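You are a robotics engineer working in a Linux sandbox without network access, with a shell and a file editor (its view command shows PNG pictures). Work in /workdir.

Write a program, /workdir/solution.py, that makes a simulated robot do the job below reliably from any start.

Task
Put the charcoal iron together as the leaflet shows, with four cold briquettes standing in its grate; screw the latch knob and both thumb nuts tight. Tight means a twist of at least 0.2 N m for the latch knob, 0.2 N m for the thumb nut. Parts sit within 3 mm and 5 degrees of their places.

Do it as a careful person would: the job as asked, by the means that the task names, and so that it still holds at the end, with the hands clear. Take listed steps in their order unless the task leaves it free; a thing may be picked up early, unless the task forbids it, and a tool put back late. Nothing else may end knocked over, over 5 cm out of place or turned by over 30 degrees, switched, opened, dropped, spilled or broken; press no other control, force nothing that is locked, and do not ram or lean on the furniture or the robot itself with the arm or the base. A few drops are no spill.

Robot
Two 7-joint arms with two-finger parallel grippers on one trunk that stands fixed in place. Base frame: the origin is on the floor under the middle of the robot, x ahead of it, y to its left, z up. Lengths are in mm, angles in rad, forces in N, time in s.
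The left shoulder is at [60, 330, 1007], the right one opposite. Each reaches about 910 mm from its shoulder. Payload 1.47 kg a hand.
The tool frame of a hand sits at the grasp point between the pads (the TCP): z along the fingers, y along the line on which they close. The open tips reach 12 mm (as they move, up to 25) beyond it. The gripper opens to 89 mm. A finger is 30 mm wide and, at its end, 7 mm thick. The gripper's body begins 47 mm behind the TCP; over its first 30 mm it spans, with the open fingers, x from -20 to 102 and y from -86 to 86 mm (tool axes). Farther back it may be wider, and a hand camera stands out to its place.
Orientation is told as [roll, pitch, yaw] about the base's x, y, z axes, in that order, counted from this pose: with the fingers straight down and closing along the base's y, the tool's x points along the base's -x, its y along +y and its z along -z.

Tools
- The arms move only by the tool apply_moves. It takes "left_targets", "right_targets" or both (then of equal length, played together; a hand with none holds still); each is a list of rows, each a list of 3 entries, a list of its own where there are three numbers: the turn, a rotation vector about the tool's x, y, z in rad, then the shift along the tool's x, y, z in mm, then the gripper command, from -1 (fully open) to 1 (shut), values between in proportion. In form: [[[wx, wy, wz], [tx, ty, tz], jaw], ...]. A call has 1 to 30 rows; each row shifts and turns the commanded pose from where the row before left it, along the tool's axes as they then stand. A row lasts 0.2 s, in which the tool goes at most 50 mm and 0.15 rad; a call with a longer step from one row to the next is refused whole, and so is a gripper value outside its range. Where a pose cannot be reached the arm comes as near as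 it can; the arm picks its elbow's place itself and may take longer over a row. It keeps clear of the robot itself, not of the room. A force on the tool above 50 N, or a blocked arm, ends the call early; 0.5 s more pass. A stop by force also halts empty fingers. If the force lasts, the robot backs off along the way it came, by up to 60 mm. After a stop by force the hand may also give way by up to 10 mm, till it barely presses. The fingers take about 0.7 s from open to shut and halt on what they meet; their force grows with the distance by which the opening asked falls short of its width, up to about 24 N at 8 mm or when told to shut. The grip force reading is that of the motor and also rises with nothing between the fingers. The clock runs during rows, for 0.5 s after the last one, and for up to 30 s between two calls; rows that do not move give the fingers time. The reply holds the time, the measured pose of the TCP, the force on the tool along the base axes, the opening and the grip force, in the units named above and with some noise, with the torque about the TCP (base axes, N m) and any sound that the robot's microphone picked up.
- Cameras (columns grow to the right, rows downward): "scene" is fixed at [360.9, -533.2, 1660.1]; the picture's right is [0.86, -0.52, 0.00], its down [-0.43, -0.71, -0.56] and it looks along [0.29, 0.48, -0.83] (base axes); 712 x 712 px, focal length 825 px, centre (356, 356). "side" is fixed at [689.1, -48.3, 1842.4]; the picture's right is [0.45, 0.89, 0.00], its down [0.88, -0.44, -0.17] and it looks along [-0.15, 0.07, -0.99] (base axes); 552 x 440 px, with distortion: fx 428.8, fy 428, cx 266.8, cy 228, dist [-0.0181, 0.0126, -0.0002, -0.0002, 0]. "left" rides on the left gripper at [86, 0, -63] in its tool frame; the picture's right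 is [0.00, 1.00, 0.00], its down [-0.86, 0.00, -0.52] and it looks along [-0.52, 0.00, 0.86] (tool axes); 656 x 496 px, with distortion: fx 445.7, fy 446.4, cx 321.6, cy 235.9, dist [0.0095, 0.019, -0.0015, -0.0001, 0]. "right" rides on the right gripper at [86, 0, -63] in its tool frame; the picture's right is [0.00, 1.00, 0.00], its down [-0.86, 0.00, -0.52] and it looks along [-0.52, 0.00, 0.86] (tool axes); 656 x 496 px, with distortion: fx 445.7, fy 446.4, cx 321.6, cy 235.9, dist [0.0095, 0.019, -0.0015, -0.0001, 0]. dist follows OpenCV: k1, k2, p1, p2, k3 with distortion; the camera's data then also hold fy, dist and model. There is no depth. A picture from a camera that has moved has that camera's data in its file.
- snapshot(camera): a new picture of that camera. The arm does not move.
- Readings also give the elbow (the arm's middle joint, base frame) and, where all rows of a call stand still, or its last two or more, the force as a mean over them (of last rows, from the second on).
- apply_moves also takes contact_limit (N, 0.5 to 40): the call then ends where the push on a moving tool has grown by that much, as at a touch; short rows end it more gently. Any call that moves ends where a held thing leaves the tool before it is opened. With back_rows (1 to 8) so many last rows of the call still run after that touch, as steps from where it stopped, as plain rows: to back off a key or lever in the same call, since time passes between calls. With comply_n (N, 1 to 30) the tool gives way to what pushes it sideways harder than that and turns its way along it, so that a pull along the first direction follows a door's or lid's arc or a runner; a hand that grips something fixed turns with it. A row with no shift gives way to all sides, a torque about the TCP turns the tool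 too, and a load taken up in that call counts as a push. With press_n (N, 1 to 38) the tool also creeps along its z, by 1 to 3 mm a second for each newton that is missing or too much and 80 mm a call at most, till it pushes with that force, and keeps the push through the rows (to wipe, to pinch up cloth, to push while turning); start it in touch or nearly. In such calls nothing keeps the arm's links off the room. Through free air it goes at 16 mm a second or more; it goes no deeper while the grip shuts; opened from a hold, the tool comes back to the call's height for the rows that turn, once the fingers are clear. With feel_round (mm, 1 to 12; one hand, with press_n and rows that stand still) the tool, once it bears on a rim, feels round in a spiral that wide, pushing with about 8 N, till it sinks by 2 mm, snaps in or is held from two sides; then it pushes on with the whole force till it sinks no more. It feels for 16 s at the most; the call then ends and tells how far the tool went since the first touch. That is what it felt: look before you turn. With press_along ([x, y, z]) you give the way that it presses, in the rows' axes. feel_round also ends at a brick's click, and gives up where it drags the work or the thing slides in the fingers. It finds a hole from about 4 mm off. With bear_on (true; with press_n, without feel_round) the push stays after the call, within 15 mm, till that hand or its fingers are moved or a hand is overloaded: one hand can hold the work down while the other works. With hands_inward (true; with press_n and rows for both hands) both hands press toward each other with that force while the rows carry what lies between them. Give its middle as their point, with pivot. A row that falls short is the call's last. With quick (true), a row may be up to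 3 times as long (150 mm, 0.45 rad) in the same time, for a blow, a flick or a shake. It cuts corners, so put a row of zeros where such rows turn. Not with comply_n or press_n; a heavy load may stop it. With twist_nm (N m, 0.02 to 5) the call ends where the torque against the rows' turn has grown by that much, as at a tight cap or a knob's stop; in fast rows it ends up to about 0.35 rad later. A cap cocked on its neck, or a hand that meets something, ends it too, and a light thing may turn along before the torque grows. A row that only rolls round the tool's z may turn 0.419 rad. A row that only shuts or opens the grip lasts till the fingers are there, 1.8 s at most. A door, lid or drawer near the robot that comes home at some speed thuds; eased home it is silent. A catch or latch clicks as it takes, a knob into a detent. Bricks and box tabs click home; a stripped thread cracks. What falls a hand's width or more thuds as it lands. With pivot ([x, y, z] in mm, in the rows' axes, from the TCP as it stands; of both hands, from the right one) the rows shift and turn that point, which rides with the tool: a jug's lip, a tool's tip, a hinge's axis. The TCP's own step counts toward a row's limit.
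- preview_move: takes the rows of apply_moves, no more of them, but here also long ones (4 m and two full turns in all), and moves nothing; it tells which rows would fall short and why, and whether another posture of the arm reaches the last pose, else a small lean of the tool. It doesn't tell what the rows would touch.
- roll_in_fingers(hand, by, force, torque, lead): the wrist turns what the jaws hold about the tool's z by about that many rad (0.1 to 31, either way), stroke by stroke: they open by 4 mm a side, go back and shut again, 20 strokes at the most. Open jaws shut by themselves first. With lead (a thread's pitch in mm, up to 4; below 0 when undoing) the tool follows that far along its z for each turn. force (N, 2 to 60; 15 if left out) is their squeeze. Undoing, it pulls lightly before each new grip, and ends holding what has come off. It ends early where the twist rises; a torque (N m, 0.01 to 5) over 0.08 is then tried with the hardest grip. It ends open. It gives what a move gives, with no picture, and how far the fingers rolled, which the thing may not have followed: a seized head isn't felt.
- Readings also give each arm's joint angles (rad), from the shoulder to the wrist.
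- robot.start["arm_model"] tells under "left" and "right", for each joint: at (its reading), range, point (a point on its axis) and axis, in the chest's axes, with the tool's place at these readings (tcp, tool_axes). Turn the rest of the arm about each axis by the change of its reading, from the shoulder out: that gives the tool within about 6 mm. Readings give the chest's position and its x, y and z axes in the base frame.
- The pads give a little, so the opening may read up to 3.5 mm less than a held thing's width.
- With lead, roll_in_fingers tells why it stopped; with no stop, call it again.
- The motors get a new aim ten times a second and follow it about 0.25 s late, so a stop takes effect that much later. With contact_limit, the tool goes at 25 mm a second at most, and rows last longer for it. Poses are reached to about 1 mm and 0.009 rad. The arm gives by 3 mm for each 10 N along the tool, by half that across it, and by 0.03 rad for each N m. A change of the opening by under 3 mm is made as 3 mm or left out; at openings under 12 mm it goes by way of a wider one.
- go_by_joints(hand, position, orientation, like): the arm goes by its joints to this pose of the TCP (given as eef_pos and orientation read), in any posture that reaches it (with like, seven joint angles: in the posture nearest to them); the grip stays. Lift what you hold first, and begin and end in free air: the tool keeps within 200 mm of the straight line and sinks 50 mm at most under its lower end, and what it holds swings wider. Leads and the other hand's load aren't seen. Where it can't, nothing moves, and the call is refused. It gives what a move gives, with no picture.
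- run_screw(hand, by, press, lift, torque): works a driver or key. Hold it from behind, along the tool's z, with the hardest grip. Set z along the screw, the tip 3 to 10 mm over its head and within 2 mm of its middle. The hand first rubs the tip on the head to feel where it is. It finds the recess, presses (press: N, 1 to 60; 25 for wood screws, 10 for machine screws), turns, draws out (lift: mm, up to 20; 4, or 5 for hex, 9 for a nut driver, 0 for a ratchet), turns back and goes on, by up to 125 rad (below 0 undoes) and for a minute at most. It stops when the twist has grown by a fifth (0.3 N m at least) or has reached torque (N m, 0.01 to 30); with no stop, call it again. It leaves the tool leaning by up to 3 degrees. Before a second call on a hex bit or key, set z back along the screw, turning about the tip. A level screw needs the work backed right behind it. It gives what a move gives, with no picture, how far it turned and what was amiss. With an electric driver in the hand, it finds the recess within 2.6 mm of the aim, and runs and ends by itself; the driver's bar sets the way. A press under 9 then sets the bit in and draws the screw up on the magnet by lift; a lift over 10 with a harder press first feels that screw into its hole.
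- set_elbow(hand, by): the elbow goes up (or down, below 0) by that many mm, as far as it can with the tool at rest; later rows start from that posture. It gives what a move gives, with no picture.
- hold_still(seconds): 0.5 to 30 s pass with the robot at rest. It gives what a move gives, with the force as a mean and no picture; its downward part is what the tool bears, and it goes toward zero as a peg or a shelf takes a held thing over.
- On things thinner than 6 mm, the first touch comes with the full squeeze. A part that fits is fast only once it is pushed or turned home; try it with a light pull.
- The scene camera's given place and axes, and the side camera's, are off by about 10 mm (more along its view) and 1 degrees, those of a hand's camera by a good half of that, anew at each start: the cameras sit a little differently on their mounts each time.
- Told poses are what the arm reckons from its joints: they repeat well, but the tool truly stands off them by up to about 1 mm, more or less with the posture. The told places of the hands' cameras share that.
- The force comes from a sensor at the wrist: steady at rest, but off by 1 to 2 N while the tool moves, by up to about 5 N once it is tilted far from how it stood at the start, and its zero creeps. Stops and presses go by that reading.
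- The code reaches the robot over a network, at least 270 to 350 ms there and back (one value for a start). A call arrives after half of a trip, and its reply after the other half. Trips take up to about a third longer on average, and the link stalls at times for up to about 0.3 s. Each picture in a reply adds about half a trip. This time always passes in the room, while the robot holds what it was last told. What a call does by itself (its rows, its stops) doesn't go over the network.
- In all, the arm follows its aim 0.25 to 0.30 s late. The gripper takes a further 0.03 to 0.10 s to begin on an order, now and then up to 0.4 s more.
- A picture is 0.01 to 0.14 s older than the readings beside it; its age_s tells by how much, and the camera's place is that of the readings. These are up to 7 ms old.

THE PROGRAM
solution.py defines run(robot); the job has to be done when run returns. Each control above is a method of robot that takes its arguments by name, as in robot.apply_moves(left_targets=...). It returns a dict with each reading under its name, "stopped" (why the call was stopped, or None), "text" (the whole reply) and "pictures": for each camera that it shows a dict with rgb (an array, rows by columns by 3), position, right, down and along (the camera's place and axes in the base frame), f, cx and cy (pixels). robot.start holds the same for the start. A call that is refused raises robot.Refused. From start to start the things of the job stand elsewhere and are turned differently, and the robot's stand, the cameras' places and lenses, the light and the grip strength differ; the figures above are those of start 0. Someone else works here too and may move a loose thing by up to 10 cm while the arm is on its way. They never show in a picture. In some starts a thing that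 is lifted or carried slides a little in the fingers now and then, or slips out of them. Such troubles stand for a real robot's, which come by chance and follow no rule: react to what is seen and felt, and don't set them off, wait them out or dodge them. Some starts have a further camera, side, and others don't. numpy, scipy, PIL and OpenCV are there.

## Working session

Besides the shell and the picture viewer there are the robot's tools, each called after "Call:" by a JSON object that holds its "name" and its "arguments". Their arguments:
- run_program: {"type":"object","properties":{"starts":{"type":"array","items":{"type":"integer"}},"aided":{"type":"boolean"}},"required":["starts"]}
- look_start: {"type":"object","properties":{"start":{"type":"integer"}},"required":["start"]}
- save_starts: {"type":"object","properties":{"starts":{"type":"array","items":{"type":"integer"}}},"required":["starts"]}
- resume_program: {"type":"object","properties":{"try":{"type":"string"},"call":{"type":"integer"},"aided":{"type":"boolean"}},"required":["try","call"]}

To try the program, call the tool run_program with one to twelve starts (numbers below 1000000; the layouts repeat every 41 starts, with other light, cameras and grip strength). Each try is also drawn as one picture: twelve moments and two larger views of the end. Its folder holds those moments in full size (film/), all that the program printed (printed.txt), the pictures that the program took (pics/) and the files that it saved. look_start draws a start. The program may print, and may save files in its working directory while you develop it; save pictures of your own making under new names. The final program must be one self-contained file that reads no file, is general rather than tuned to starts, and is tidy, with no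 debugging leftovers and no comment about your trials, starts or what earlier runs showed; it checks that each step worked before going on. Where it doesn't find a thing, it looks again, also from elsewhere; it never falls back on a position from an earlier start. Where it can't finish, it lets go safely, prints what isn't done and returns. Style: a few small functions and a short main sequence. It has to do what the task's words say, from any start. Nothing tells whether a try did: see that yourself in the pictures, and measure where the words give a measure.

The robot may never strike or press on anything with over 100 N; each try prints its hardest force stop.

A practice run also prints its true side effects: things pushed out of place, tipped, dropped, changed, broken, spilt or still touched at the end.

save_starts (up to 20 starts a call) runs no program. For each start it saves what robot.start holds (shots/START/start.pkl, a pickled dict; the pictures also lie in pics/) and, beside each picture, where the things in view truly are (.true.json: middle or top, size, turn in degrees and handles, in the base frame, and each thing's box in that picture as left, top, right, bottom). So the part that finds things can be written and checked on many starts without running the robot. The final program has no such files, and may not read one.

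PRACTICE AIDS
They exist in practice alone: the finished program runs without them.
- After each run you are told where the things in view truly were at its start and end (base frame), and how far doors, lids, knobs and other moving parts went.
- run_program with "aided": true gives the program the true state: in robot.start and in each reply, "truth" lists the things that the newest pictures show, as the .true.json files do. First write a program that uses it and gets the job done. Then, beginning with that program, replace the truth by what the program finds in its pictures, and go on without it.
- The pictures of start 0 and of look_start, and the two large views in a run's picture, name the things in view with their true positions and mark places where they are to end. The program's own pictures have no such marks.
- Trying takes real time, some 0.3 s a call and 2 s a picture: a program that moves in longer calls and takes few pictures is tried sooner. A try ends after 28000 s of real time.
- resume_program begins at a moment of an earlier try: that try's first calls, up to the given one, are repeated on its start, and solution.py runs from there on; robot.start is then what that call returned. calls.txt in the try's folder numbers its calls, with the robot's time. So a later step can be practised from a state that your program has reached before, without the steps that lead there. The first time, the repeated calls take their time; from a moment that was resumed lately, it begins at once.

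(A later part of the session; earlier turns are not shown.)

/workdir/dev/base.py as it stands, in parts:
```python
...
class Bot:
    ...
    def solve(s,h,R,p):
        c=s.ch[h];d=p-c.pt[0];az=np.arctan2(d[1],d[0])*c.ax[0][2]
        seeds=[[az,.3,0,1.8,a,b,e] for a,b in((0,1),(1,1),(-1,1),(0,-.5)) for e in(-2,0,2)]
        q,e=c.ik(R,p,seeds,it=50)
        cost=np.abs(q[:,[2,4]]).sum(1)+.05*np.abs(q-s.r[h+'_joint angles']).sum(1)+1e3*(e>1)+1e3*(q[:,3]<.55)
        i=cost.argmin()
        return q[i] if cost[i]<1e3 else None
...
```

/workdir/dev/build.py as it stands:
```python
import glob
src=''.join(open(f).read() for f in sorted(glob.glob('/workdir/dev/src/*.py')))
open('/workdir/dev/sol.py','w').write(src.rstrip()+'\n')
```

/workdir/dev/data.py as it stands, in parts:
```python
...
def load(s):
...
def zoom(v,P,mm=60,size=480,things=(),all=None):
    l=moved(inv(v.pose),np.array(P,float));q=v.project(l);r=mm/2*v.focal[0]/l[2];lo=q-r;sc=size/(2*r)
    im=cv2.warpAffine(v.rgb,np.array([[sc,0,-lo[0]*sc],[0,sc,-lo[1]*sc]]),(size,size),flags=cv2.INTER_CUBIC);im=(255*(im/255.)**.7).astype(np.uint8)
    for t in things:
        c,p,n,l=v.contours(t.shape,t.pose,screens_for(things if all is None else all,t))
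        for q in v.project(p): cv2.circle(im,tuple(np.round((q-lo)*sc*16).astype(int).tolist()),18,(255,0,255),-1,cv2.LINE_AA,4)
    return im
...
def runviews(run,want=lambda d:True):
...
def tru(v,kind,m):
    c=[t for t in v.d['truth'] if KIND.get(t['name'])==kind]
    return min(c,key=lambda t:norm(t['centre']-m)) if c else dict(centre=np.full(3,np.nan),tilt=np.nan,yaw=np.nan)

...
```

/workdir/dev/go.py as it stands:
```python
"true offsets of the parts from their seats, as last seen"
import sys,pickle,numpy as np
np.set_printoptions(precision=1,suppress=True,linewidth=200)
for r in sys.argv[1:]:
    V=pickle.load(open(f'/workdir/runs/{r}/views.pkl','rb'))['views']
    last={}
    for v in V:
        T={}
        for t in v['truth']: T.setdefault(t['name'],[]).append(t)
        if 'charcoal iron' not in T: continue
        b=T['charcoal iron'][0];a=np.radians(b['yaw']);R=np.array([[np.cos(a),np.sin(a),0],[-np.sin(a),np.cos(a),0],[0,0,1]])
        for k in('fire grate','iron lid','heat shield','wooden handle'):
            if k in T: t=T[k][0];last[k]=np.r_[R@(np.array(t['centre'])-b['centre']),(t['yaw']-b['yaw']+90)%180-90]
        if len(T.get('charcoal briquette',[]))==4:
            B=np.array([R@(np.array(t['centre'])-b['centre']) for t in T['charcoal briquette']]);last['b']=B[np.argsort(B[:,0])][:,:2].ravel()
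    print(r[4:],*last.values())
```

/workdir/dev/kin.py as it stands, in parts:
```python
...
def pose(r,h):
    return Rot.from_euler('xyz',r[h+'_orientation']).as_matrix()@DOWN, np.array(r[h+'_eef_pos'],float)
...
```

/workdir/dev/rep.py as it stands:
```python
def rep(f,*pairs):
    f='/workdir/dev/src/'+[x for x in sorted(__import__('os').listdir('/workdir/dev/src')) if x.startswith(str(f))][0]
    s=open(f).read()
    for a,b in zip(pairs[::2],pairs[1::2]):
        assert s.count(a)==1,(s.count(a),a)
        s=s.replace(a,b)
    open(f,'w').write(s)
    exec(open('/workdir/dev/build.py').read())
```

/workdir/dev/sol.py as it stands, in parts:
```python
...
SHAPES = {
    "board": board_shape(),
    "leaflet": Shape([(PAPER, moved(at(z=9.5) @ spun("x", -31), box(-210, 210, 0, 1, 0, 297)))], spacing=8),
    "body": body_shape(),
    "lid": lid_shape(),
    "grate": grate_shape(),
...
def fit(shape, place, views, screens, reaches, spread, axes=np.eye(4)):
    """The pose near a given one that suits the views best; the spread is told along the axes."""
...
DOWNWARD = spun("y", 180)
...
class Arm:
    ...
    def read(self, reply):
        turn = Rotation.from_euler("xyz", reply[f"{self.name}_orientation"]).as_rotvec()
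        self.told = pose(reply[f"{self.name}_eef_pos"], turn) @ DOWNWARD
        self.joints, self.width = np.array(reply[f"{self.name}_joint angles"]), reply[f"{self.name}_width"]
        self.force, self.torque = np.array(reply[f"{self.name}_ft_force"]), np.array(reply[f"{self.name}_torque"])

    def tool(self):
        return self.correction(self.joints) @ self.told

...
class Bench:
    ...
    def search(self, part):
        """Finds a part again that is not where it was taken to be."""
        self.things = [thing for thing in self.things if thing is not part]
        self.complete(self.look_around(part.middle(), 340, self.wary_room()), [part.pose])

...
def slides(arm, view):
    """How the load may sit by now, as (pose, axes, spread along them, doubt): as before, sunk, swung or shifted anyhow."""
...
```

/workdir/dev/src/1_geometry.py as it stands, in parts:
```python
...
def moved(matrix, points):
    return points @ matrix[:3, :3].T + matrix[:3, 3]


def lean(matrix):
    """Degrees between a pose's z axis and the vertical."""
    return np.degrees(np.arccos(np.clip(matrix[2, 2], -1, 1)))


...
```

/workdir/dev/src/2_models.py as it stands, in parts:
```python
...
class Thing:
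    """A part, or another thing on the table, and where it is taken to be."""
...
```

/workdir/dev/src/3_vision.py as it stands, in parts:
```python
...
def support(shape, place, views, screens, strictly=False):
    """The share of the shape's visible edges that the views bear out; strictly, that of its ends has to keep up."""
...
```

```bash
cd /workdir/dev; cat > k1.py <<'EOF'
from c1 import *
import types
sh=SHAPES['knob'];ims=[]
for v in runviews('041_start217',lambda d:d['k'] in(77,78,89,90)):
    T=tru(v,'knob',v.tool[:3,3]);a=v.arm;a.load=Thing('knob',np.eye(4));a.grasp=v.d['load'][1];
    if v.k in(77,89): taken=v.tool
    a.taken=taken;p=v.tool@inv(a.grasp);print(v.k,T['centre'],T['tilt'],'believed',moved(p,sh.middle),lean(p),'tool tilt',lean(v.tool@DOWNWARD),'truth-believed in tool axes',(T['centre']-moved(p,sh.middle))@v.tool[:3,:3])
    R_=[]
    for guess,axes,(ac,al,sw,tw),doubt in slides(a,v):
        g=fit(sh,guess,[v],[],(14,9,6,4,3,3),np.r_[ac,.4,al,np.radians([.5,sw,tw])],axes);q=support(sh,g,[v],[]);R_.append((q-doubt,g))
        print('   ',doubt,f'{q:.2f}',moved(g,sh.middle)-T['centre'],f'{lean(g):.0f}')
    g=max(R_,key=lambda x:x[0])[1]
    ims.append(np.vstack([zoom(v,T['centre'],70,360,[Thing('knob',p)]),zoom(v,T['centre'],70,360,[Thing('knob',g)])]))
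cv2.imwrite('/workdir/view/k1.png',np.hstack(ims)[...,::-1])
EOF
python3 k1.py
```

```text
77 [421.0, -151.0, 816.0] 90 believed [ 422.04 -152.54  813.9 ] 90.03367414799449 tool tilt 28.3002833528639 truth-believed in tool axes [-2.51 -0.43 -1.17]
    0 0.55 [-0.2  -0.65  0.2 ] 90
    0.06 0.16 [ 1.78 -1.19 -4.28] 90
    0.06 0.08 [ 2.79 -0.54 -8.56] 90
    0.06 0.16 [ 1.78 -1.19 -4.28] 90
    0.06 0.08 [ 2.79 -0.54 -8.56] 90
    0.1 0.52 [ 0.16 -1.14 -0.23] 85
    0.1 0.57 [-0.36 -0.33  0.14] 91
    0.1 0.40 [ 0.53 -1.6  -0.47] 81
    0.1 0.37 [-0.74 -0.08  0.58] 97
    0.1 0.45 [ 1.06 -2.31 -0.75] 74
    0.1 0.32 [-0.97  0.21  0.82] 102
    0.2 0.61 [-0.56  0.09  0.06] 90
    0.2 0.16 [ 0.98  1.66 -6.23] 84
    0.2 0.20 [ 3.37 -4.86 -3.12] 85
    0.2 0.08 [ 3.51 -2.22 -8.03] 91
    0.2 0.65 [-1.15  1.58 -0.65] 90
    0.2 0.45 [-1.92  3.71 -1.81] 91
78 [518.0, -188.0, 902.0] 1 believed [ 517.18 -188.91  902.63] 0.20109068341255132 tool tilt 66.87711535621338 truth-believed in tool axes [-0.18 -0.67  1.19]
    0 0.51 [-1.02 -1.01  0.26] 0
    0.06 0.60 [-0.48 -0.86 -0.88] 0
    0.06 0.13 [-0.56 -0.89 -6.76] 0
    0.06 0.49 [-1.05 -1.02  0.39] 0
    0.06 0.15 [7.8  1.39 0.72] 0
    0.1 0.49 [-0.56 -0.91  0.6 ] 5
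    0.1 0.55 [-1.2  -1.04  0.04] 3
    0.1 0.55 [-0.17 -0.75  1.2 ] 12
    0.1 0.52 [-1.54 -1.1  -0.05] 6
    0.1 0.66 [ 0.3  -0.65  1.91] 18
    0.1 0.41 [-2.22 -1.39 -0.21] 13
    0.2 0.58 [-0.73 -0.89 -0.63] 2
    0.2 0.60 [ 0.65 -0.62 -2.99] 2
    0.2 0.38 [-1.48 -1.11  1.53] 2
    0.2 0.17 [6.22 1.08 3.42] 4
    0.2 0.62 [ 0.9  -0.64 -1.3 ] 10
    0.2 0.44 [ 1.55 -0.36 -4.79] 2
89 [662.0, -247.0, 815.0] 78 believed [ 663.28 -246.67  813.78] 77.45920353040205 tool tilt 17.46341931193194 truth-believed in tool axes [-1.61 -0.17 -0.77]
    0 0.66 [ 0.26 -0.13  0.49] 77
    0.06 0.20 [ 1.35  0.29 -3.51] 77
    0.06 0.17 [  1.23   0.47 -10.18] 77
    0.06 0.20 [ 1.35  0.29 -3.51] 77
    0.06 0.17 [  1.23   0.47 -10.18] 77
    0.1 0.61 [ 0.26 -0.06 -0.13] 73
    0.1 0.47 [ 0.42 -0.12  0.89] 81
    0.1 0.37 [ 0.82  0.09 -1.91] 66
    0.1 0.38 [ 0.49 -0.06  1.48] 86
    0.1 0.53 [ 1.04  0.3  -2.43] 60
    0.1 0.34 [ 0.67 -0.03  2.35] 92
    0.2 0.76 [-0.17 -0.3   0.22] 76
    0.2 0.20 [-1.35 -0.52 -5.36] 83
    0.2 0.25 [ 4.9   1.92 -0.65] 82
    0.2 0.17 [ 3.45  1.46 -8.01] 79
    0.2 0.71 [-1.34 -0.73 -0.56] 75
    0.2 0.50 [-5.13 -2.43 -3.99] 75
90 [517.0, -188.0, 902.0] 1 believed [ 516.56 -188.42  902.87] 0.1849294761818003 tool tilt 59.226679855574986 truth-believed in tool axes [-0.45 -0.15  0.95]
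    0 0.67 [-0.55 -0.48  0.83] 0
    0.06 0.66 [-0.5  -0.46  0.79] 0
    0.06 0.12 [ 6.14  3.51 -0.94] 0
    0.1 0.58 [-0.05 -0.21  0.62] 4
    0.1 0.50 [-1.12 -0.75  1.02] 5
    0.1 0.43 [0.75 0.34 0.49] 9
    0.1 0.49 [-1.58 -1.06  1.43] 9
    0.1 0.55 [2.1  1.07 0.41] 15
    0.1 0.36 [-2.28 -1.37  2.11] 13
    0.2 0.68 [-0.47 -0.44  0.81] 1
    0.2 0.48 [ 0.96  0.39 -3.28] 2
    0.2 0.51 [-0.95 -0.74  2.35] 1
    0.2 0.11 [5.49 2.94 2.21] 1
    0.2 0.56 [-0.08 -0.25 -0.87] 2
    0.2 0.50 [ 1.88  0.9  -5.59] 1
```

View /workdir/view/k1.png

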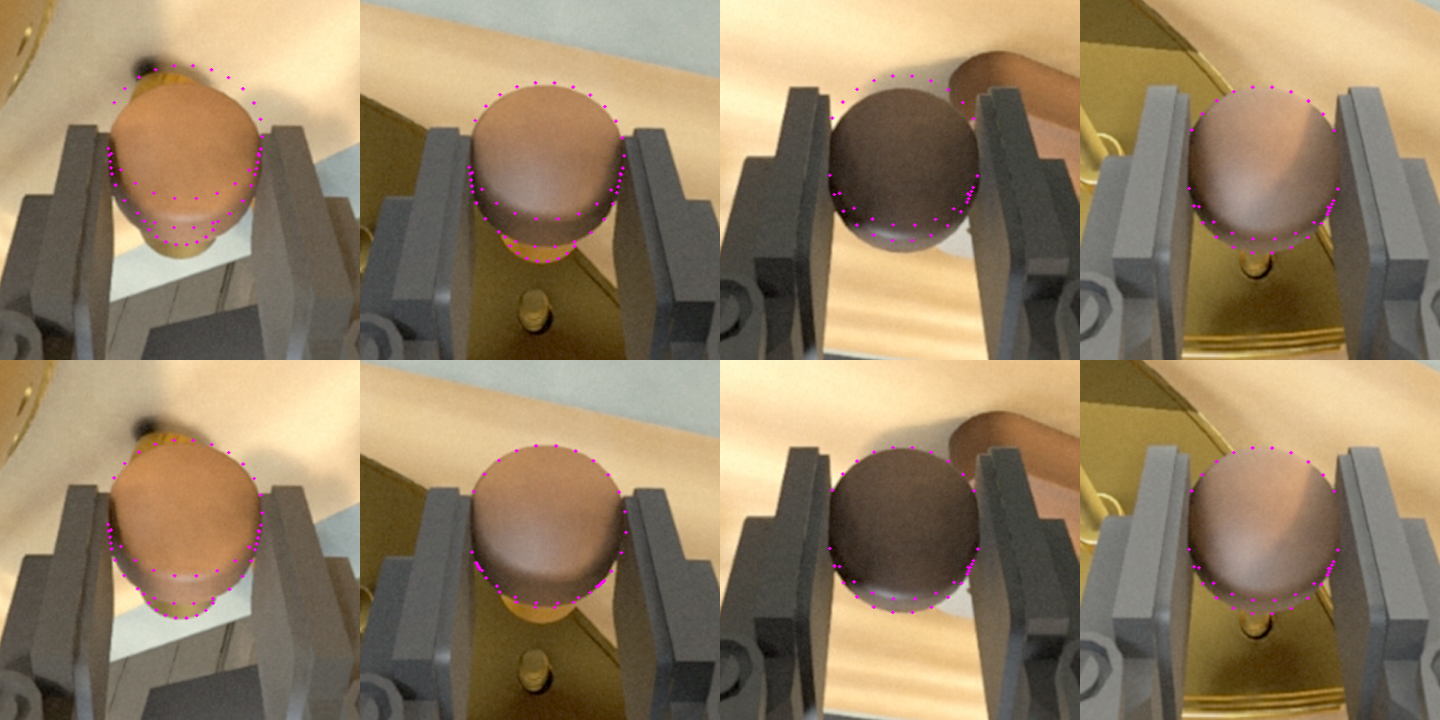

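```bash
cd /workdir/dev; cat > k2.py <<'EOF'
"check_load: swings found, and leans missed"
import re,glob,numpy as np,collections
N=collections.Counter()
for f in sorted(glob.glob('/workdir/runs/0[234]*_start*/log.txt')):
    r=f.split('/')[-2]
    if int(r[:3])<26: continue
    kind=None;first=True
    for l in open(f):
        m=re.search(r'> pick (\w+).*tilt(-?\d+)',l)
        if m: kind,gt=m[1],m[2];first=True
        m=re.search(r'< check_load slid\[(.*?)\] q([\d.]+) est.*? lean([\d.]+) err\[(.*?)\] tilt(\d+)',l)
        if m:
            s=np.array(m[1].split(),float);le,t=float(m[3]),float(m[5]);d=min(abs(le-t),abs(180-le-t));N[kind]+=1
            if abs(s[4])>3.5 or d>3.5: print(r,l[:6],kind,'grasp',gt,'first' if first else 'later',s[[0,2,4]],'q',m[2],'lean',le,'true',t,'BAD' if d>3.5 else '')
            first=False
print(N)
EOF
python3 k2.py | grep -v "grate\|shield\|handle\| lid"; python3 k2.py | tail -1
```

```text
026_start17 [583 1 nut grasp 15 first [-0.  -0.  -0.1] q 0.47 lean 57.5 true 50.0 BAD
026_start17 [588 1 nut grasp 15 later [  4.3   1.2 -10.5] q 0.70 lean 10.2 true 8.0 
026_start2 [223 3 briquette grasp -30 first [ 7.9 -4.5 -5.5] q 0.59 lean 95.4 true 92.0 
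026_start2 [228 4 briquette grasp -30 later [-3.3  0.2  7.7] q 0.56 lean 7.7 true 173.0 
026_start27 [619 1 nut grasp -0 later [ 1.2 -0.1 -4.2] q 0.69 lean 4.2 true 3.0 
027_start10 [282 5 knob grasp 52 first [ 2.6 -0.3 -9. ] q 0.71 lean 80.9 true 90.0 BAD
027_start10 [286 5 knob grasp 52 later [ 0.1  0.1 -0. ] q 0.72 lean 0.2 true 9.0 BAD
027_start11 [454 8 knob grasp -30 first [-1.7 -0.3  3.8] q 0.51 lean 86.1 true 89.0 
029_start69 [1195  knob grasp 75 first [ 1.9  0.2 -4.6] q 0.64 lean 72.3 true 77.0 BAD
029_start69 [1199  knob grasp 75 later [ 0.1  0.  -0.1] q 0.63 lean 0.2 true 4.0 BAD
031_start112 [265 5 briquette grasp -60 later [-1.2  0.5  4.7] q 0.75 lean 4.7 true 180.0 BAD
031_start112 [674 1 nut grasp 15 first [  3.9   0.9 -10.4] q 0.50 lean 50.1 true 52.0 
031_start89 [701 1 nut grasp 15 first [  4.9   1.9 -13.3] q 0.52 lean 48.6 true 52.0 
031_start92 [306 5 knob grasp 52 first [ 2.6 -0.2 -9. ] q 0.68 lean 80.7 true 90.0 BAD
031_start92 [310 5 knob grasp 52 later [ 0.   0.1 -0. ] q 0.76 lean 0.2 true 9.0 BAD
031_start93 [662 1 nut grasp -0 later [-2.4 -5.5  7.9] q 0.70 lean 7.7 true 9.0 
031_start99 [603 1 nut grasp 15 first [-0.1  0.   0.2] q 0.36 lean 55.6 true 48.0 BAD
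031_start99 [608 1 nut grasp 15 later [  4.1   0.7 -10.3] q 0.64 lean 10.4 true 8.0 
032_start124 [209 4 briquette grasp -0 first [ 3.3  0.2 -9.8] q 0.60 lean 89.9 true 90.0 
032_start124 [214 4 briquette grasp -0 later [-3.7  0.3 10.6] q 0.81 lean 90.0 true 90.0 
039_start207 [654 1 nut grasp -0 first [ 0.7  0.7 -0.2] q 0.23 lean 27.8 true 0.0 BAD
039_start207 [657 1 nut grasp -0 later [  5.8   0.5 -16.7] q 0.30 lean 17.0 true 28.0 BAD
039_start211 [604 1 nut grasp -0 first [ 2.6  0.4 -7. ] q 0.66 lean 24.5 true 27.0 
039_start213 [166 3 briquette grasp -0 first [ 2.9  0.9 -5.8] q 0.61 lean 5.9 true 0.0 BAD
039_start213 [171 3 briquette grasp -0 later [-0.1  0.2  0.4] q 0.36 lean 0.3 true 6.0 BAD
039_start217 [883 1 nut grasp -0 first [ 2.6  1.  -5.3] q 0.60 lean 26.1 true 27.0 
039_start232 [312 5 knob grasp 75 first [  7.3   2.5 -18.8] q 0.66 lean 71.1 true 89.0 BAD
039_start232 [318 5 knob grasp 75 later [-0.1 -0.1 -0.2] q 0.60 lean 0.4 true 18.0 BAD
041_start217 [360 6 knob grasp 67 later [  6.4   1.1 -18. ] q 0.66 lean 18.1 true 1.0 BAD
041_start259 [652 1 nut grasp 52 first [  5.9   1.3 -16.3] q 0.67 lean 36.2 true 50.0 BAD
041_start259 [655 1 nut grasp 52 later [0.3 0.1 0. ] q 0.59 lean 0.2 true 14.0 BAD
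041_start269 [313 5 knob grasp 75 later [-2.7 -0.9  5.1] q 0.60 lean 5.1 true 2.0 
Counter({'briquette': 636, 'pillar': 230, 'nut': 202, 'grate': 162, 'lid': 158, 'shield': 151, 'knob': 144, 'handle': 120})
```

```bash
cd /workdir/dev; python3 - <<'EOF'
import re,glob,collections
C=collections.Counter()
for f in sorted(glob.glob('/workdir/runs/0[234]*_start*/log.txt')):
    r=f.split('/')[-2]
    if int(r[:3])<27: continue
    S=[(int(m[1]),int(m[2])) for m in re.finditer(r'==== STEP (\d+) \w+ try (\d+)',open(f).read())]
    for a,b in zip(S,S[1:]):
        if b[0]>a[0] and a[1]:
            C[a[1]]+=1
            if a[1]>3: print(r,a)
print(sorted(C.items()))
from rep import rep
rep(8,'''    for turn in (5, -5, 10, -10, 16, -16):''','''    end_on = abs(place[:3, 2] @ ray) > {"knob": 0.8, "nut": 0.95}.get(arm.load.kind, 1) * norm(ray)
    for turn in () if end_on else (5, -5, 10, -10, 16, -16):''',
'''    """How the load may sit by now, as (pose, axes, spread along them, doubt): as before, sunk, swung or shifted anyhow."""''',
'''    """How the load may sit by now, as (pose, axes, spread along them, doubt): as before, sunk, swung or shifted anyhow.

    Changes that the view could not tell are left out.
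    """''')
rep(5,'''        inward = (self.pivots[0] - tool[:3, 3]) * (1, 1, 0)
        targets = [pose(inward / norm(inward) * pull + (0, 0, height)) @ tool for pull in (0, 25, 50, 90, 140)]
        found, cost = self.solve(np.array(targets), joints)
        return found[cost.argmin() if np.isfinite(cost.min()) else -1]''',
'''        inward, pulls = (self.pivots[0] - tool[:3, 3]) * (1, 1, 0), np.array([0, 25, 50, 90, 140])
        targets = [pose(inward / norm(inward) * pull + (0, 0, height)) @ tool for pull in pulls]
        found, cost = self.solve(np.array(targets), joints)
        return found[np.argmin(cost + pulls / 100) if np.isfinite(cost.min()) else -1]''')
EOF
python3 go.py 041_start217 041_start221 041_start246 041_start251 041_start259 041_start264 041_start266 041_start269 041_start270 2>&1 | cut -c1-250; grep -h "< tighten" ../runs/041_start*/log.txt | awk '{print $NF}' | sort -n | tr '\n' ' '
```

```text
029_start61 (2, 6)
029_start61 (3, 7)
029_start61 (4, 8)
029_start69 (2, 4)
030_start100 (2, 5)
030_start102 (1, 4)
030_start102 (3, 6)
030_start102 (4, 7)
030_start110 (7, 4)
030_start111 (9, 4)
032_start126 (4, 4)
032_start126 (5, 6)
[(1, 93), (2, 21), (3, 5), (4, 5), (5, 1), (6, 3), (7, 2), (8, 1)]
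start217 [-18.   0.  -7.   0.] [ 1. -0. 77.  0.] [-29.   0.  45.   0.] [-28.   0. 103.   0.] [-91.   0. -55.   0.  16.   1.  51.  -0.]
start221 [-18.   0.  -7.   0.] [ 1. -1. 77.  0.] [-30.   0.  45.   0.] [-29.   0. 103.   0.] [-92.   1. -56.   1.  16.  -1.  52.  -1.]
start246 [-18.   1.  -7.   0.] [ 0.  1. 77.  0.] [-30.   2.  45.   0.] [-31.   1. 103.   0.] [-93.   1. -56.   1.  16.  -0.  53.  -0.]
start251 [-18.   1.  -7.   0.] [ 1. -1. 77.  0.] [-30.   0.  45.   0.] [-30.   0. 103.   0.] [-91.   2. -56.   2.  15.   2.  52.   2.]
start259 [-18.   0.  -7.   0.] [-0. -1. 77.  0.] [-30.  -1.  45.   0.] [-30.  -1. 103.   0.] [-91.   0. -56.   0.  16.  -0.  52.  -0.]
start264 [-17.   0.  -7.   0.] [-0. -1. 77.  0.] [-31.   0.  45.   0.] [-29.   0. 103.   0.] [-92.   1. -56.  -1.  16.  -0.  51.  -1.]
start266 [-18.   0.  -7.   0.] [-0. -1. 77.  0.] [-30.  -1.  45.   0.] [-29.  -1. 103.  -1.] [-93.   0. -56.   0.  15.  -0.  51.  -0.]
start269 [-18.   0.  -7.   0.] [ 1. -1. 77.  0.] [-30.   0.  45.   0.] [-29.  -1. 103.  -1.] [-92.   1. -56.   1.  15.  -0.  52.   1.]
start270 [-18.  -1.  -7.   0.] [ 0.  0. 77. -1.] [-32.   1.  45.  -1.] [-31.   1. 103.  -1.] [-93.   0. -57.  -1.  15.  -1.  51.  -1.]
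0.31 0.31 0.31 0.31 0.31 0.31000000000000005 0.31999999999999995 0.32 0.32 0.32 0.32 0.32 0.32999999999999996 0.32999999999999996 0.32999999999999996 0.32999999999999996 0.33 0.33 0.33 0.34 0.35 0.35 0.36 0.36 0.36 0.36 0.37 0.37 0.38999999999999996 
```

```bash
cd /workdir/dev; cat > k3.py <<'EOF'
"how near the carried loads come to the table's front, and how high"
import re,glob,numpy as np,pickle,sys
for f in sorted(glob.glob(f'/workdir/runs/{sys.argv[1]}_start*/log.txt')):
    r=f.split('/')[-2];b=pickle.load(open(f[:-7]+'state0.pkl','rb'))['things'][0][1][:3,3];on=False;out=[]
    for l in open(f):
        m=re.search(r'> pick (\w+) (\w)',l)
        if m: kind=m[1][:3]+m[2]
        m=re.search(r' p \[(.*?)\]',l)
        if m: p=np.array(m[1].split(),float)-b
        if '> carry' in l: on=True;P=[p]
        elif on and m: P.append(p)
        elif on and 'REFUSED' not in l:
            on=False;P=np.array(P);out.append(f"{kind}:{min(P[0,0],P[-1,0]):.0f}>{P[:,0].min():.0f}/z{P[:,2].max():.0f}")
    print(r,*out)
EOF
python3 k3.py 041
```

```text
041_start217 gral:-106>-106/z184 brir:4>-110/z180 brir:5>4/z157 bril:5>4/z151 bril:5>5/z157 lidr:-75>-115/z187 knor:-90>-217/z202 knor:-7>-7/z169 shir:5>-74/z239 pill:5>4/z264 pill:-151>-151/z264 hanr:5>-74/z253 nutl:-103>-104/z283 nutl:-183>-196/z286
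041_start221 gral:-37>-62/z185 bril:-181>-182/z177 bril:5>-105/z155 brir:5>-37/z151 bril:5>-93/z205 lidr:-76>-106/z189 knor:-133>-135/z244 shir:4>-107/z241 pill:-192>-193/z266 pill:-175>-198/z266 hanr:4>-16/z304 nutr:5>5/z242 nutl:-186>-186/z243
041_start246 gral:-103>-104/z185 bril:5>5/z174 bril:6>5/z154 bril:3>3/z161 bril:-118>-252/z182 brir:-140>-140/z152 lidr:-75>-124/z189 knol:-139>-139/z322 shir:6>-35/z291 pilr:3>2/z268 pilr:-183>-301/z252 hanr:6>6/z308 nutl:-150>-150/z284 nutr:-188>-188/z283
041_start251 gral:5>5/z184 bril:-199>-243/z174 bril:6>6/z154 brir:-78>-78/z151 bril:6>-16/z158 lidr:-75>-100/z189 knor:-176>-282/z205 shir:6>-115/z242 pilr:-121>-122/z265 pill:4>-34/z316 hanr:6>4/z303 nutr:6>5/z283 nutr:-93>-120/z282
041_start259 gral:-97>-97/z145 brir:-96>-132/z174 brir:5>-72/z155 bril:5>4/z152 bril:5>4/z224 lidr:-75>-115/z189 knol:-9>-67/z329 shir:5>4/z291 pill:5>-116/z265 pill:-185>-185/z265 hanr:5>4/z303 nutl:-185>-234/z284 nutr:-9>-9/z241
041_start264 gral:-45>-45/z185 bril:-23>-113/z175 bril:4>-110/z154 bril:5>5/z151 bril:-149>-165/z169 brir:-126>-127/z178 lidr:-78>-110/z188 knor:19>-29/z203 shir:5>-94/z292 pill:4>-115/z266 pilr:-0>-124/z318 hanr:5>-18/z302 nutr:5>-104/z283 nutr:-182>-254/z286
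041_start266 gral:-26>-26/z186 bril:6>-106/z173 brir:-116>-130/z154 bril:5>-77/z160 bril:6>5/z176 lidr:-75>-76/z189 knor:19>-113/z209 shir:6>-94/z240 pill:-187>-187/z265 pill:-190>-264/z265 hanr:6>-38/z253 nutl:6>6/z281 nutr:-183>-183/z243
041_start268 gral:-112>-112/z144 bril:-194>-194/z133 bril:5>-112/z154 bril:6>-103/z159 bril:0>-100/z154 lidl:-75>-75/z188 knol:-195>-195/z193 shir:4>-32/z290 pill:5>5/z264 pilr:-103>-134/z265 hanr:5>-100/z302 nutl:-71>-117/z283 nutr:-172>-172/z119
041_start269 gral:-89>-117/z185 bril:6>-82/z174 bril:6>-76/z156 bril:-23>-162/z151 bril:6>6/z154 lidr:-74>-74/z188 knor:-187>-187/z324 shir:5>-93/z291 pill:-173>-196/z266 pilr:-138>-202/z266 hanr:5>-32/z254 nutl:5>5/z242 nutr:-183>-192/z282
041_start270 gral:-75>-215/z185 bril:4>4/z133 bril:4>-115/z157 bril:-60>-61/z152 bril:5>4/z158 lidr:-105>-194/z190 knor:22>-104/z205 shir:6>5/z241 pill:-181>-230/z265 pill:5>-65/z266 hanr:6>-104/z252 nutl:6>6/z242 nutr:-130>-131/z282
```

```bash
cd /workdir/dev; python3 - <<'EOF'
from rep import rep
rep(5,'pulls / 100','pulls / 50')
rep(8,'setbacks == 12','setbacks == 10')
EOF
cp sol.py sol_042.py; cat ../solution.py
```

```text
import sys
sys.path.insert(0, '/workdir/dev')
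import wrap
def run(robot):
    wrap.main(robot)
```

Call:
{"name": "run_program", "arguments": {"starts": [288,291,294,297,298,312,314,315,316,317], "aided": true}}

```text
start 288: the program ran to its end; ended at 1716 s after 816 calls; force stops 0; side effects: none; picture: runs/042_start288/film.png
truly, at the start (base frame, mm): fire grate middle [611.0, 235.0, 775.0], turned 23.0 degrees; charcoal briquette middle [705.0, 78.0, 754.0], turned -89.0 degrees; charcoal briquette middle [360.0, 24.0, 772.0], turned 130.0 degrees; charcoal briquette middle [531.0, 100.0, 772.0], turned 29.0 degrees; charcoal briquette middle [356.0, 162.0, 772.0], turned 141.0 degrees; iron lid middle [402.0, -506.0, 801.0], turned -95.0 degrees; heat shield middle [555.0, -440.0, 762.0], turned -90.0 degrees; handle pillar middle [321.0, -163.0, 750.0], turned 91.0 degrees; handle pillar middle [652.0, 5.0, 774.0], turned 172.0 degrees; wooden handle middle [630.0, -440.0, 763.0], turned -90.0 degrees; latch knob middle [620.0, -231.0, 766.0], turned -21.0 degrees; thumb nut middle [320.0, -333.0, 747.0], turned -62.0 degrees; thumb nut middle [561.0, -320.0, 759.0], turned -28.0 degrees; charcoal iron middle [515.0, -148.0, 794.0], turned -90.0 degrees; iron parts board middle [510.0, -150.0, 752.0], turned -90.0 degrees; teal t-shirt middle [789.0, -508.0, 769.0], its own corners (two of the hem, then the upper outer ends) [[844.0, -492.0, 741.0], [831.0, -555.0, 741.0], [797.0, -608.0, 742.0], [744.0, -492.0, 741.0]], the middle of its top edge [794.0, -562.0, 767.0], 21% lying open
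truly, at the end (base frame, mm): fire grate middle [515.0, -130.0, 787.0], turned -90.0 degrees; charcoal briquette middle [516.0, -200.0, 792.0], turned 75.0 degrees; charcoal briquette middle [515.0, -57.0, 792.0], turned -126.0 degrees; charcoal briquette middle [516.0, -92.0, 792.0], turned -168.0 degrees; charcoal briquette middle [515.0, -164.0, 792.0], turned 18.0 degrees; iron lid middle [515.0, -149.0, 871.0], turned -90.0 degrees; heat shield middle [515.0, -119.0, 839.0], turned 90.0 degrees; handle pillar middle [515.0, -185.0, 863.0], turned -120.0 degrees; handle pillar middle [515.0, -54.0, 863.0], turned 171.0 degrees; wooden handle middle [515.0, -120.0, 897.0], turned 90.0 degrees; latch knob middle [515.0, -238.0, 843.0], turned -93.0 degrees; thumb nut middle [515.0, -184.0, 915.0], turned -65.0 degrees; thumb nut middle [515.0, -54.0, 915.0], turned 102.0 degrees
Setback: the knob slipped out.
The iron is put together.
calls 816 robot 1716s real 3065s

start 291: the program ran to its end; ended at 1776 s after 844 calls; force stops 0; side effects: none; picture: runs/042_start291/film.png
truly, at the start (base frame, mm): fire grate middle [539.0, 432.0, 775.0], turned -167.0 degrees; charcoal briquette middle [688.0, 471.0, 772.0], turned 39.0 degrees; charcoal briquette middle [622.0, 265.0, 772.0], turned 147.0 degrees; charcoal briquette middle [428.0, 65.0, 760.0], turned -3.0 degrees; charcoal briquette middle [718.0, 387.0, 772.0], turned 72.0 degrees; iron lid middle [535.0, -245.0, 801.0], turned -90.0 degrees; heat shield middle [655.0, -240.0, 762.0], turned -90.0 degrees; handle pillar middle [413.0, 199.0, 750.0], turned -100.0 degrees; handle pillar middle [518.0, 302.0, 774.0], turned -40.0 degrees; wooden handle middle [730.0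, -240.0, 763.0], turned -90.0 degrees; latch knob middle [460.0, 166.0, 766.0], turned 95.0 degrees; thumb nut middle [780.0, 41.0, 750.0], turned -103.0 degrees; thumb nut middle [711.0, -107.0, 759.0], turned -8.0 degrees; charcoal iron middle [615.0, 52.0, 794.0], turned -90.0 degrees; iron parts board middle [610.0, 50.0, 752.0], turned -90.0 degrees
truly, at the end (base frame, mm): fire grate middle [615.0, 70.0, 787.0], turned -90.0 degrees; charcoal briquette middle [616.0, 109.0, 792.0], turned -129.0 degrees; charcoal briquette middle [615.0, 0.0, 792.0], turned -13.0 degrees; charcoal briquette middle [616.0, 145.0, 792.0], turned -128.0 degrees; charcoal briquette middle [615.0, 37.0, 792.0], turned 164.0 degrees; iron lid middle [614.0, 51.0, 871.0], turned -90.0 degrees; heat shield middle [615.0, 81.0, 839.0], turned 90.0 degrees; handle pillar middle [613.0, 16.0, 863.0], turned -135.0 degrees; wooden handle middle [615.0, 81.0, 897.0], turned 89.0 degrees; latch knob middle [614.0, -38.0, 843.0], turned -157.0 degrees; thumb nut middle [614.0, 16.0, 915.0], turned -151.0 degrees; thumb nut middle [615.0, 146.0, 915.0], turned 9.0 degrees
Setback: the briquette is not where it was.
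Setback: the lid slipped out.
The iron is put together.
calls 844 robot 1776s real 3227s

start 294: the program ran to its end; ended at 1634 s after 769 calls; force stops 0; side effects: none; picture: runs/042_start294/film.png
truly, at the start (base frame, mm): fire grate middle [362.0, 346.0, 775.0], turned -36.0 degrees; charcoal briquette middle [558.0, 394.0, 772.0], turned -136.0 degrees; charcoal briquette middle [588.0, 39.0, 772.0], turned 9.0 degrees; charcoal briquette middle [592.0, 222.0, 772.0], turned -113.0 degrees; charcoal briquette middle [651.0, -67.0, 760.0], turned 97.0 degrees; iron lid middle [385.0, -295.0, 801.0], turned -90.0 degrees; heat shield middle [505.0, -290.0, 762.0], turned -90.0 degrees; handle pillar middle [498.0, 204.0, 774.0], turned -109.0 degrees; handle pillar middle [584.0, -96.0, 774.0], turned -115.0 degrees; wooden handle middle [588.0, -329.0, 763.0], turned 85.0 degrees; latch knob middle [559.0, -10.0, 766.0], turned 3.0 degrees; thumb nut middle [292.0, 90.0, 753.0], turned 98.0 degrees; thumb nut middle [310.0, 178.0, 759.0], turned -123.0 degrees; charcoal iron middle [465.0, 2.0, 794.0], turned -90.0 degrees; iron parts board middle [460.0, 0.0, 752.0], turned -90.0 degrees; iron leaflet middle [766.0, 21.0, 873.0], turned -92.0 degrees
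truly, at the end (base frame, mm): fire grate middle [465.0, 20.0, 787.0], turned -90.0 degrees; charcoal briquette middle [465.0, -14.0, 792.0], turned -115.0 degrees; charcoal briquette middle [466.0, 58.0, 792.0], turned -125.0 degrees; charcoal briquette middle [465.0, -49.0, 792.0], turned 115.0 degrees; iron lid middle [465.0, 1.0, 871.0], turned -90.0 degrees; heat shield middle [465.0, 32.0, 839.0], turned -90.0 degrees; handle pillar middle [466.0, 96.0, 863.0], turned -125.0 degrees; handle pillar middle [465.0, -33.0, 863.0], turned 8.0 degrees; wooden handle middle [466.0, 31.0, 897.0], turned 90.0 degrees; latch knob middle [465.0, -87.0, 843.0], turned -36.0 degrees; thumb nut middle [465.0, -33.0, 915.0], turned -67.0 degrees; thumb nut middle [465.0, 97.0, 915.0], turned -35.0 degrees
Setback: the grate is not where it was.
The iron is put together.
calls 769 robot 1634s real 2906s

start 297: the program ran to its end; ended at 1383 s after 674 calls; force stops 0; side effects: none; picture: runs/042_start297/film.png
truly, at the start (base frame, mm): fire grate middle [416.0, 382.0, 775.0], turned -141.0 degrees; charcoal briquette middle [651.0, 260.0, 772.0], turned 3.0 degrees; charcoal briquette middle [454.0, 209.0, 772.0], turned -84.0 degrees; charcoal briquette middle [364.0, 130.0, 772.0], turned -56.0 degrees; charcoal briquette middle [668.0, 66.0, 772.0], turned -148.0 degrees; iron lid middle [435.0, -245.0, 801.0], turned -90.0 degrees; heat shield middle [555.0, -240.0, 762.0], turned -90.0 degrees; handle pillar middle [656.0, 340.0, 774.0], turned 161.0 degrees; handle pillar middle [610.0, -123.0, 774.0], turned 27.0 degrees; wooden handle middle [630.0, -240.0, 763.0], turned -90.0 degrees; latch knob middle [317.0, -182.0, 754.0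], turned 160.0 degrees; thumb nut middle [640.0, 161.0, 759.0], turned 165.0 degrees; thumb nut middle [695.0, -99.0, 747.0], turned -87.0 degrees; charcoal iron middle [515.0, 52.0, 794.0], turned -90.0 degrees; iron parts board middle [510.0, 50.0, 752.0], turned -90.0 degrees
truly, at the end (base frame, mm): fire grate middle [515.0, 69.0, 787.0], turned -90.0 degrees; charcoal briquette middle [514.0, 144.0, 792.0], turned -147.0 degrees; charcoal briquette middle [515.0, 1.0, 792.0], turned -128.0 degrees; charcoal briquette middle [515.0, 108.0, 792.0], turned 64.0 degrees; charcoal briquette middle [515.0, 36.0, 792.0], turned 76.0 degrees; iron lid middle [514.0, 51.0, 871.0], turned -90.0 degrees; heat shield middle [514.0, 82.0, 839.0], turned 90.0 degrees; handle pillar middle [514.0, 146.0, 863.0], turned 132.0 degrees; handle pillar middle [514.0, 16.0, 863.0], turned -153.0 degrees; wooden handle middle [514.0, 81.0, 897.0], turned -90.0 degrees; latch knob middle [514.0, -38.0, 843.0], turned -159.0 degrees; thumb nut middle [514.0, 146.0, 915.0], turned 150.0 degrees; thumb nut middle [514.0, 16.0, 915.0], turned 122.0 degrees
The iron is put together.
calls 674 robot 1383s real 2350s

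start 298: the program ran to its end; ended at 1436 s after 698 calls; force stops 0; side effects: none; picture: runs/042_start298/film.png
truly, at the start (base frame, mm): fire grate middle [433.0, 291.0, 775.0], turned -74.0 degrees; charcoal briquette middle [616.0, 270.0, 772.0], turned -9.0 degrees; charcoal briquette middle [544.0, 123.0, 772.0], turned -170.0 degrees; charcoal briquette middle [558.0, 402.0, 760.0], turned 162.0 degrees; charcoal briquette middle [620.0, 112.0, 772.0], turned 96.0 degrees; iron lid middle [435.0, -345.0, 801.0], turned -90.0 degrees; heat shield middle [555.0, -340.0, 762.0], turned -90.0 degrees; handle pillar middle [419.0, -44.0, 774.0], turned 100.0 degrees; handle pillar middle [335.0, -292.0, 762.0], turned -142.0 degrees; wooden handle middle [645.0, -310.0, 763.0], turned -104.0 degrees; latch knob middle [412.0, 2.0, 766.0], turned -64.0 degrees; thumb nut middle [342.0, -152.0, 753.0], turned -99.0 degrees; thumb nut middle [653.0, -53.0, 759.0], turned -40.0 degrees; charcoal iron middle [515.0, -48.0, 794.0], turned -90.0 degrees; iron parts board middle [510.0, -50.0, 752.0], turned -90.0 degrees
truly, at the end (base frame, mm): fire grate middle [515.0, -31.0, 787.0], turned -90.0 degrees; charcoal briquette middle [514.0, -100.0, 792.0], turned 93.0 degrees; charcoal briquette middle [515.0, 43.0, 792.0], turned -171.0 degrees; charcoal briquette middle [515.0, 6.0, 792.0], turned 177.0 degrees; charcoal briquette middle [515.0, -64.0, 792.0], turned 94.0 degrees; iron lid middle [515.0, -50.0, 871.0], turned -90.0 degrees; heat shield middle [515.0, -19.0, 839.0], turned 90.0 degrees; handle pillar middle [515.0, -85.0, 863.0], turned -40.0 degrees; handle pillar middle [516.0, 46.0, 863.0], turned 8.0 degrees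; wooden handle middle [515.0, -19.0, 897.0], turned 90.0 degrees; latch knob middle [515.0, -138.0, 843.0], turned 5.0 degrees; thumb nut middle [515.0, -84.0, 915.0], turned 16.0 degrees; thumb nut middle [515.0, 46.0, 915.0], turned 75.0 degrees
The iron is put together.
calls 698 robot 1436s real 2430s

start 312: the program ran to its end; ended at 1460 s after 700 calls; force stops 0; side effects: none; picture: runs/042_start312/film.png
truly, at the start (base frame, mm): fire grate middle [485.0, 253.0, 775.0], turned -90.0 degrees; charcoal briquette middle [483.0, 127.0, 772.0], turned -14.0 degrees; charcoal briquette middle [684.0, 422.0, 754.0], turned -174.0 degrees; charcoal briquette middle [383.0, 24.0, 760.0], turned -47.0 degrees; charcoal briquette middle [545.0, 411.0, 754.0], turned 4.0 degrees; iron lid middle [485.0, -345.0, 801.0], turned -90.0 degrees; heat shield middle [605.0, -340.0, 762.0], turned -90.0 degrees; handle pillar middle [698.0, 69.0, 774.0], turned 129.0 degrees; handle pillar middle [603.0, 228.0, 774.0], turned 23.0 degrees; wooden handle middle [712.0, -140.0, 763.0], turned -103.0 degrees; latch knob middle [533.0, 125.0, 766.0], turned -51.0 degrees; thumb nut middle [741.0, 82.0, 747.0], turned -10.0 degrees; thumb nut middle [423.0, 105.0, 759.0], turned 74.0 degrees; charcoal iron middle [565.0, -48.0, 794.0], turned -90.0 degrees; iron parts board middle [560.0, -50.0, 752.0], turned -90.0 degrees
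truly, at the end (base frame, mm): fire grate middle [565.0, -30.0, 787.0], turned -90.0 degrees; charcoal briquette middle [565.0, 8.0, 792.0], turned -14.0 degrees; charcoal briquette middle [565.0, -63.0, 792.0], turned -45.0 degrees; charcoal briquette middle [565.0, 44.0, 792.0], turned -31.0 degrees; charcoal briquette middle [564.0, -100.0, 792.0], turned 165.0 degrees; iron lid middle [565.0, -50.0, 871.0], turned -90.0 degrees; heat shield middle [565.0, -19.0, 839.0], turned 90.0 degrees; handle pillar middle [565.0, -84.0, 863.0], turned -81.0 degrees; handle pillar middle [565.0, 45.0, 863.0], turned 159.0 degrees; wooden handle middle [565.0, -20.0, 897.0], turned -90.0 degrees; latch knob middle [565.0, -138.0, 843.0], turned -144.0 degrees; thumb nut middle [565.0, -84.0, 915.0], turned -74.0 degrees; thumb nut middle [565.0, 46.0, 915.0], turned 64.0 degrees
Setback: the nut is not where it was.
The iron is put together.
calls 700 robot 1460s real 2379s

start 314: the program ran to its end; ended at 1710 s after 844 calls; force stops 0; side effects: none; picture: runs/042_start314/film.png
truly, at the start (base frame, mm): fire grate middle [417.0, 297.0, 775.0], turned -22.0 degrees; charcoal briquette middle [617.0, 366.0, 772.0], turned -115.0 degrees; charcoal briquette middle [665.0, 388.0, 772.0], turned -175.0 degrees; charcoal briquette middle [617.0, 192.0, 772.0], turned -162.0 degrees; charcoal briquette middle [411.0, 461.0, 772.0], turned -15.0 degrees; iron lid middle [426.0, -241.0, 801.0], turned 99.0 degrees; heat shield middle [555.0, -240.0, 762.0], turned -90.0 degrees; handle pillar middle [534.0, 420.0, 774.0], turned -39.0 degrees; handle pillar middle [351.0, -56.0, 774.0], turned -76.0 degrees; wooden handle middle [631.0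, -124.0, 763.0], turned 71.0 degrees; latch knob middle [376.0, 106.0, 766.0], turned 5.0 degrees; thumb nut middle [667.0, 70.0, 759.0], turned -79.0 degrees; thumb nut middle [340.0, 51.0, 750.0], turned 0.0 degrees; charcoal iron middle [515.0, 52.0, 794.0], turned -90.0 degrees; iron parts board middle [510.0, 50.0, 752.0], turned -90.0 degrees
truly, at the end (base frame, mm): fire grate middle [516.0, 69.0, 787.0], turned -90.0 degrees; charcoal briquette middle [517.0, 36.0, 792.0], turned 51.0 degrees; charcoal briquette middle [517.0, 0.0, 792.0], turned 10.0 degrees; charcoal briquette middle [516.0, 109.0, 792.0], turned -57.0 degrees; charcoal briquette middle [517.0, 144.0, 792.0], turned 167.0 degrees; iron lid middle [515.0, 50.0, 871.0], turned -90.0 degrees; heat shield middle [516.0, 81.0, 839.0], turned 90.0 degrees; handle pillar middle [516.0, 145.0, 863.0], turned -83.0 degrees; handle pillar middle [516.0, 16.0, 863.0], turned -148.0 degrees; wooden handle middle [515.0, 81.0, 897.0], turned -90.0 degrees; latch knob middle [516.0, -38.0, 843.0], turned -152.0 degrees; thumb nut middle [516.0, 146.0, 915.0], turned 178.0 degrees; thumb nut middle [515.0, 16.0, 915.0], turned -170.0 degrees
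Setback: the briquette slipped out.
Setback: the lid hangs askew in the fingers.
Setback: the knob is not where it was.
Setback: the pillar is not where it was.
The iron is put together.
calls 844 robot 1710s real 2733s

start 315: the program ran to its end; ended at 1559 s after 743 calls; force stops 0; side effects: none; picture: runs/042_start315/film.png
truly, at the start (base frame, mm): fire grate middle [526.0, 380.0, 775.0], turned 28.0 degrees; charcoal briquette middle [718.0, 103.0, 772.0], turned 36.0 degrees; charcoal briquette middle [710.0, 172.0, 772.0], turned 66.0 degrees; charcoal briquette middle [701.0, 452.0, 760.0], turned -13.0 degrees; charcoal briquette middle [629.0, 250.0, 772.0], turned 116.0 degrees; iron lid middle [535.0, -295.0, 801.0], turned -90.0 degrees; heat shield middle [655.0, -290.0, 762.0], turned -90.0 degrees; handle pillar middle [674.0, 300.0, 774.0], turned -8.0 degrees; handle pillar middle [788.0, 125.0, 762.0], turned 66.0 degrees; wooden handle middle [721.0, -321.0, 763.0], turned 96.0 degrees; latch knob middle [756.0, -155.0, 766.0], turned -121.0 degrees; thumb nut middle [418.0, 163.0, 747.0], turned 15.0 degrees; thumb nut middle [439.0, -38.0, 750.0], turned 105.0 degrees; charcoal iron middle [615.0, 2.0, 794.0], turned -90.0 degrees; iron parts board middle [610.0, 0.0, 752.0], turned -90.0 degrees
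truly, at the end (base frame, mm): fire grate middle [616.0, 19.0, 787.0], turned -90.0 degrees; charcoal briquette middle [617.0, -51.0, 792.0], turned -52.0 degrees; charcoal briquette middle [616.0, -15.0, 792.0], turned 168.0 degrees; charcoal briquette middle [616.0, 93.0, 792.0], turned -180.0 degrees; charcoal briquette middle [616.0, 58.0, 792.0], turned -31.0 degrees; iron lid middle [615.0, 1.0, 871.0], turned -90.0 degrees; heat shield middle [616.0, 31.0, 839.0], turned 90.0 degrees; handle pillar middle [616.0, 96.0, 863.0], turned 81.0 degrees; handle pillar middle [615.0, -34.0, 863.0], turned 48.0 degrees; wooden handle middle [616.0, 31.0, 897.0], turned 90.0 degrees; latch knob middle [615.0, -88.0, 843.0], turned -59.0 degrees; thumb nut middle [616.0, 96.0, 915.0], turned -121.0 degrees; thumb nut middle [615.0, -34.0, 915.0], turned -152.0 degrees
Setback: the grate slipped out.
Setback: the lid slipped out.
The iron is put together.
calls 743 robot 1559s real 2444s

start 316: the program ran to its end; ended at 1862 s after 866 calls; force stops 0; side effects: none; picture: runs/042_start316/film.png
truly, at the start (base frame, mm): fire grate middle [509.0, 229.0, 775.0], turned -95.0 degrees; charcoal briquette middle [735.0, 120.0, 772.0], turned 144.0 degrees; charcoal briquette middle [659.0, 76.0, 772.0], turned -44.0 degrees; charcoal briquette middle [763.0, 2.0, 772.0], turned -88.0 degrees; charcoal briquette middle [609.0, 189.0, 772.0], turned -90.0 degrees; iron lid middle [535.0, -395.0, 801.0], turned -90.0 degrees; heat shield middle [655.0, -390.0, 762.0], turned -90.0 degrees; handle pillar middle [425.0, -45.0, 750.0], turned -77.0 degrees; handle pillar middle [793.0, -174.0, 750.0], turned -90.0 degrees; wooden handle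 middle [730.0, -390.0, 763.0], turned -90.0 degrees; latch knob middle [415.0, -280.0, 754.0], turned -140.0 degrees; thumb nut middle [760.0, -128.0, 759.0], turned -97.0 degrees; thumb nut middle [566.0, 98.0, 759.0], turned -92.0 degrees; charcoal iron middle [615.0, -98.0, 794.0], turned -90.0 degrees; iron parts board middle [610.0, -100.0, 752.0], turned -90.0 degrees
truly, at the end (base frame, mm): fire grate middle [616.0, -81.0, 787.0], turned -90.0 degrees; charcoal briquette middle [616.0, -43.0, 792.0], turned -52.0 degrees; charcoal briquette middle [616.0, -7.0, 792.0], turned -178.0 degrees; charcoal briquette middle [615.0, -115.0, 792.0], turned -133.0 degrees; charcoal briquette middle [615.0, -150.0, 792.0], turned -125.0 degrees; iron lid middle [615.0, -99.0, 871.0], turned -90.0 degrees; heat shield middle [615.0, -69.0, 839.0], turned 90.0 degrees; handle pillar middle [615.0, -5.0, 863.0], turned 31.0 degrees; handle pillar middle [615.0, -134.0, 863.0], turned -180.0 degrees; wooden handle middle [615.0, -69.0, 897.0], turned -90.0 degrees; latch knob middle [615.0, -188.0, 843.0], turned -174.0 degrees; thumb nut middle [615.0, -134.0, 915.0], turned -116.0 degrees; thumb nut middle [615.0, -4.0, 915.0], turned -121.0 degrees
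Setback: the briquette slipped out.
Setback: the shield slipped out.
Setback: the shield slipped out.
The iron is put together.
calls 866 robot 1862s real 3014s

start 317: the program ran to its end; ended at 1641 s after 798 calls; force stops 0; side effects: none; picture: runs/042_start317/film.png
truly, at the start (base frame, mm): fire grate middle [430.0, 220.0, 775.0], turned -107.0 degrees; charcoal briquette middle [656.0, 303.0, 760.0], turned -122.0 degrees; charcoal briquette middle [670.0, 146.0, 772.0], turned 116.0 degrees; charcoal briquette middle [762.0, -161.0, 754.0], turned -96.0 degrees; charcoal briquette middle [751.0, -94.0, 754.0], turned 88.0 degrees; iron lid middle [485.0, -445.0, 801.0], turned -90.0 degrees; heat shield middle [605.0, -440.0, 762.0], turned -90.0 degrees; handle pillar middle [376.0, -345.0, 750.0], turned -80.0 degrees; handle pillar middle [564.0, 196.0, 774.0], turned 87.0 degrees; wooden handle middle [709.0, -345.0, 763.0], turned -115.0 degrees; latch knob middle [420.0, -79.0, 766.0], turned -120.0 degrees; thumb nut middle [660.0, -138.0, 759.0], turned -178.0 degrees; thumb nut middle [392.0, -222.0, 753.0], turned 60.0 degrees; charcoal iron middle [565.0, -148.0, 794.0], turned -90.0 degrees; iron parts board middle [560.0, -150.0, 752.0], turned -90.0 degrees
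truly, at the end (base frame, mm): fire grate middle [566.0, -131.0, 787.0], turned -90.0 degrees; charcoal briquette middle [566.0, -93.0, 792.0], turned 87.0 degrees; charcoal briquette middle [566.0, -56.0, 792.0], turned -23.0 degrees; charcoal briquette middle [567.0, -166.0, 792.0], turned -79.0 degrees; charcoal briquette middle [566.0, -202.0, 792.0], turned 103.0 degrees; iron lid middle [565.0, -150.0, 871.0], turned -90.0 degrees; heat shield middle [565.0, -120.0, 839.0], turned 90.0 degrees; handle pillar middle [566.0, -184.0, 863.0], turned 0.0 degrees; handle pillar middle [565.0, -54.0, 863.0], turned 73.0 degrees; wooden handle middle [565.0, -120.0, 897.0], turned -90.0 degrees; latch knob middle [565.0, -238.0, 843.0], turned -150.0 degrees; thumb nut middle [565.0, -54.0, 915.0], turned -163.0 degrees; thumb nut middle [565.0, -184.0, 915.0], turned 164.0 degrees
Setback: the briquette is not where it was.
The iron is put together.
calls 798 robot 1641s real 2634s
```

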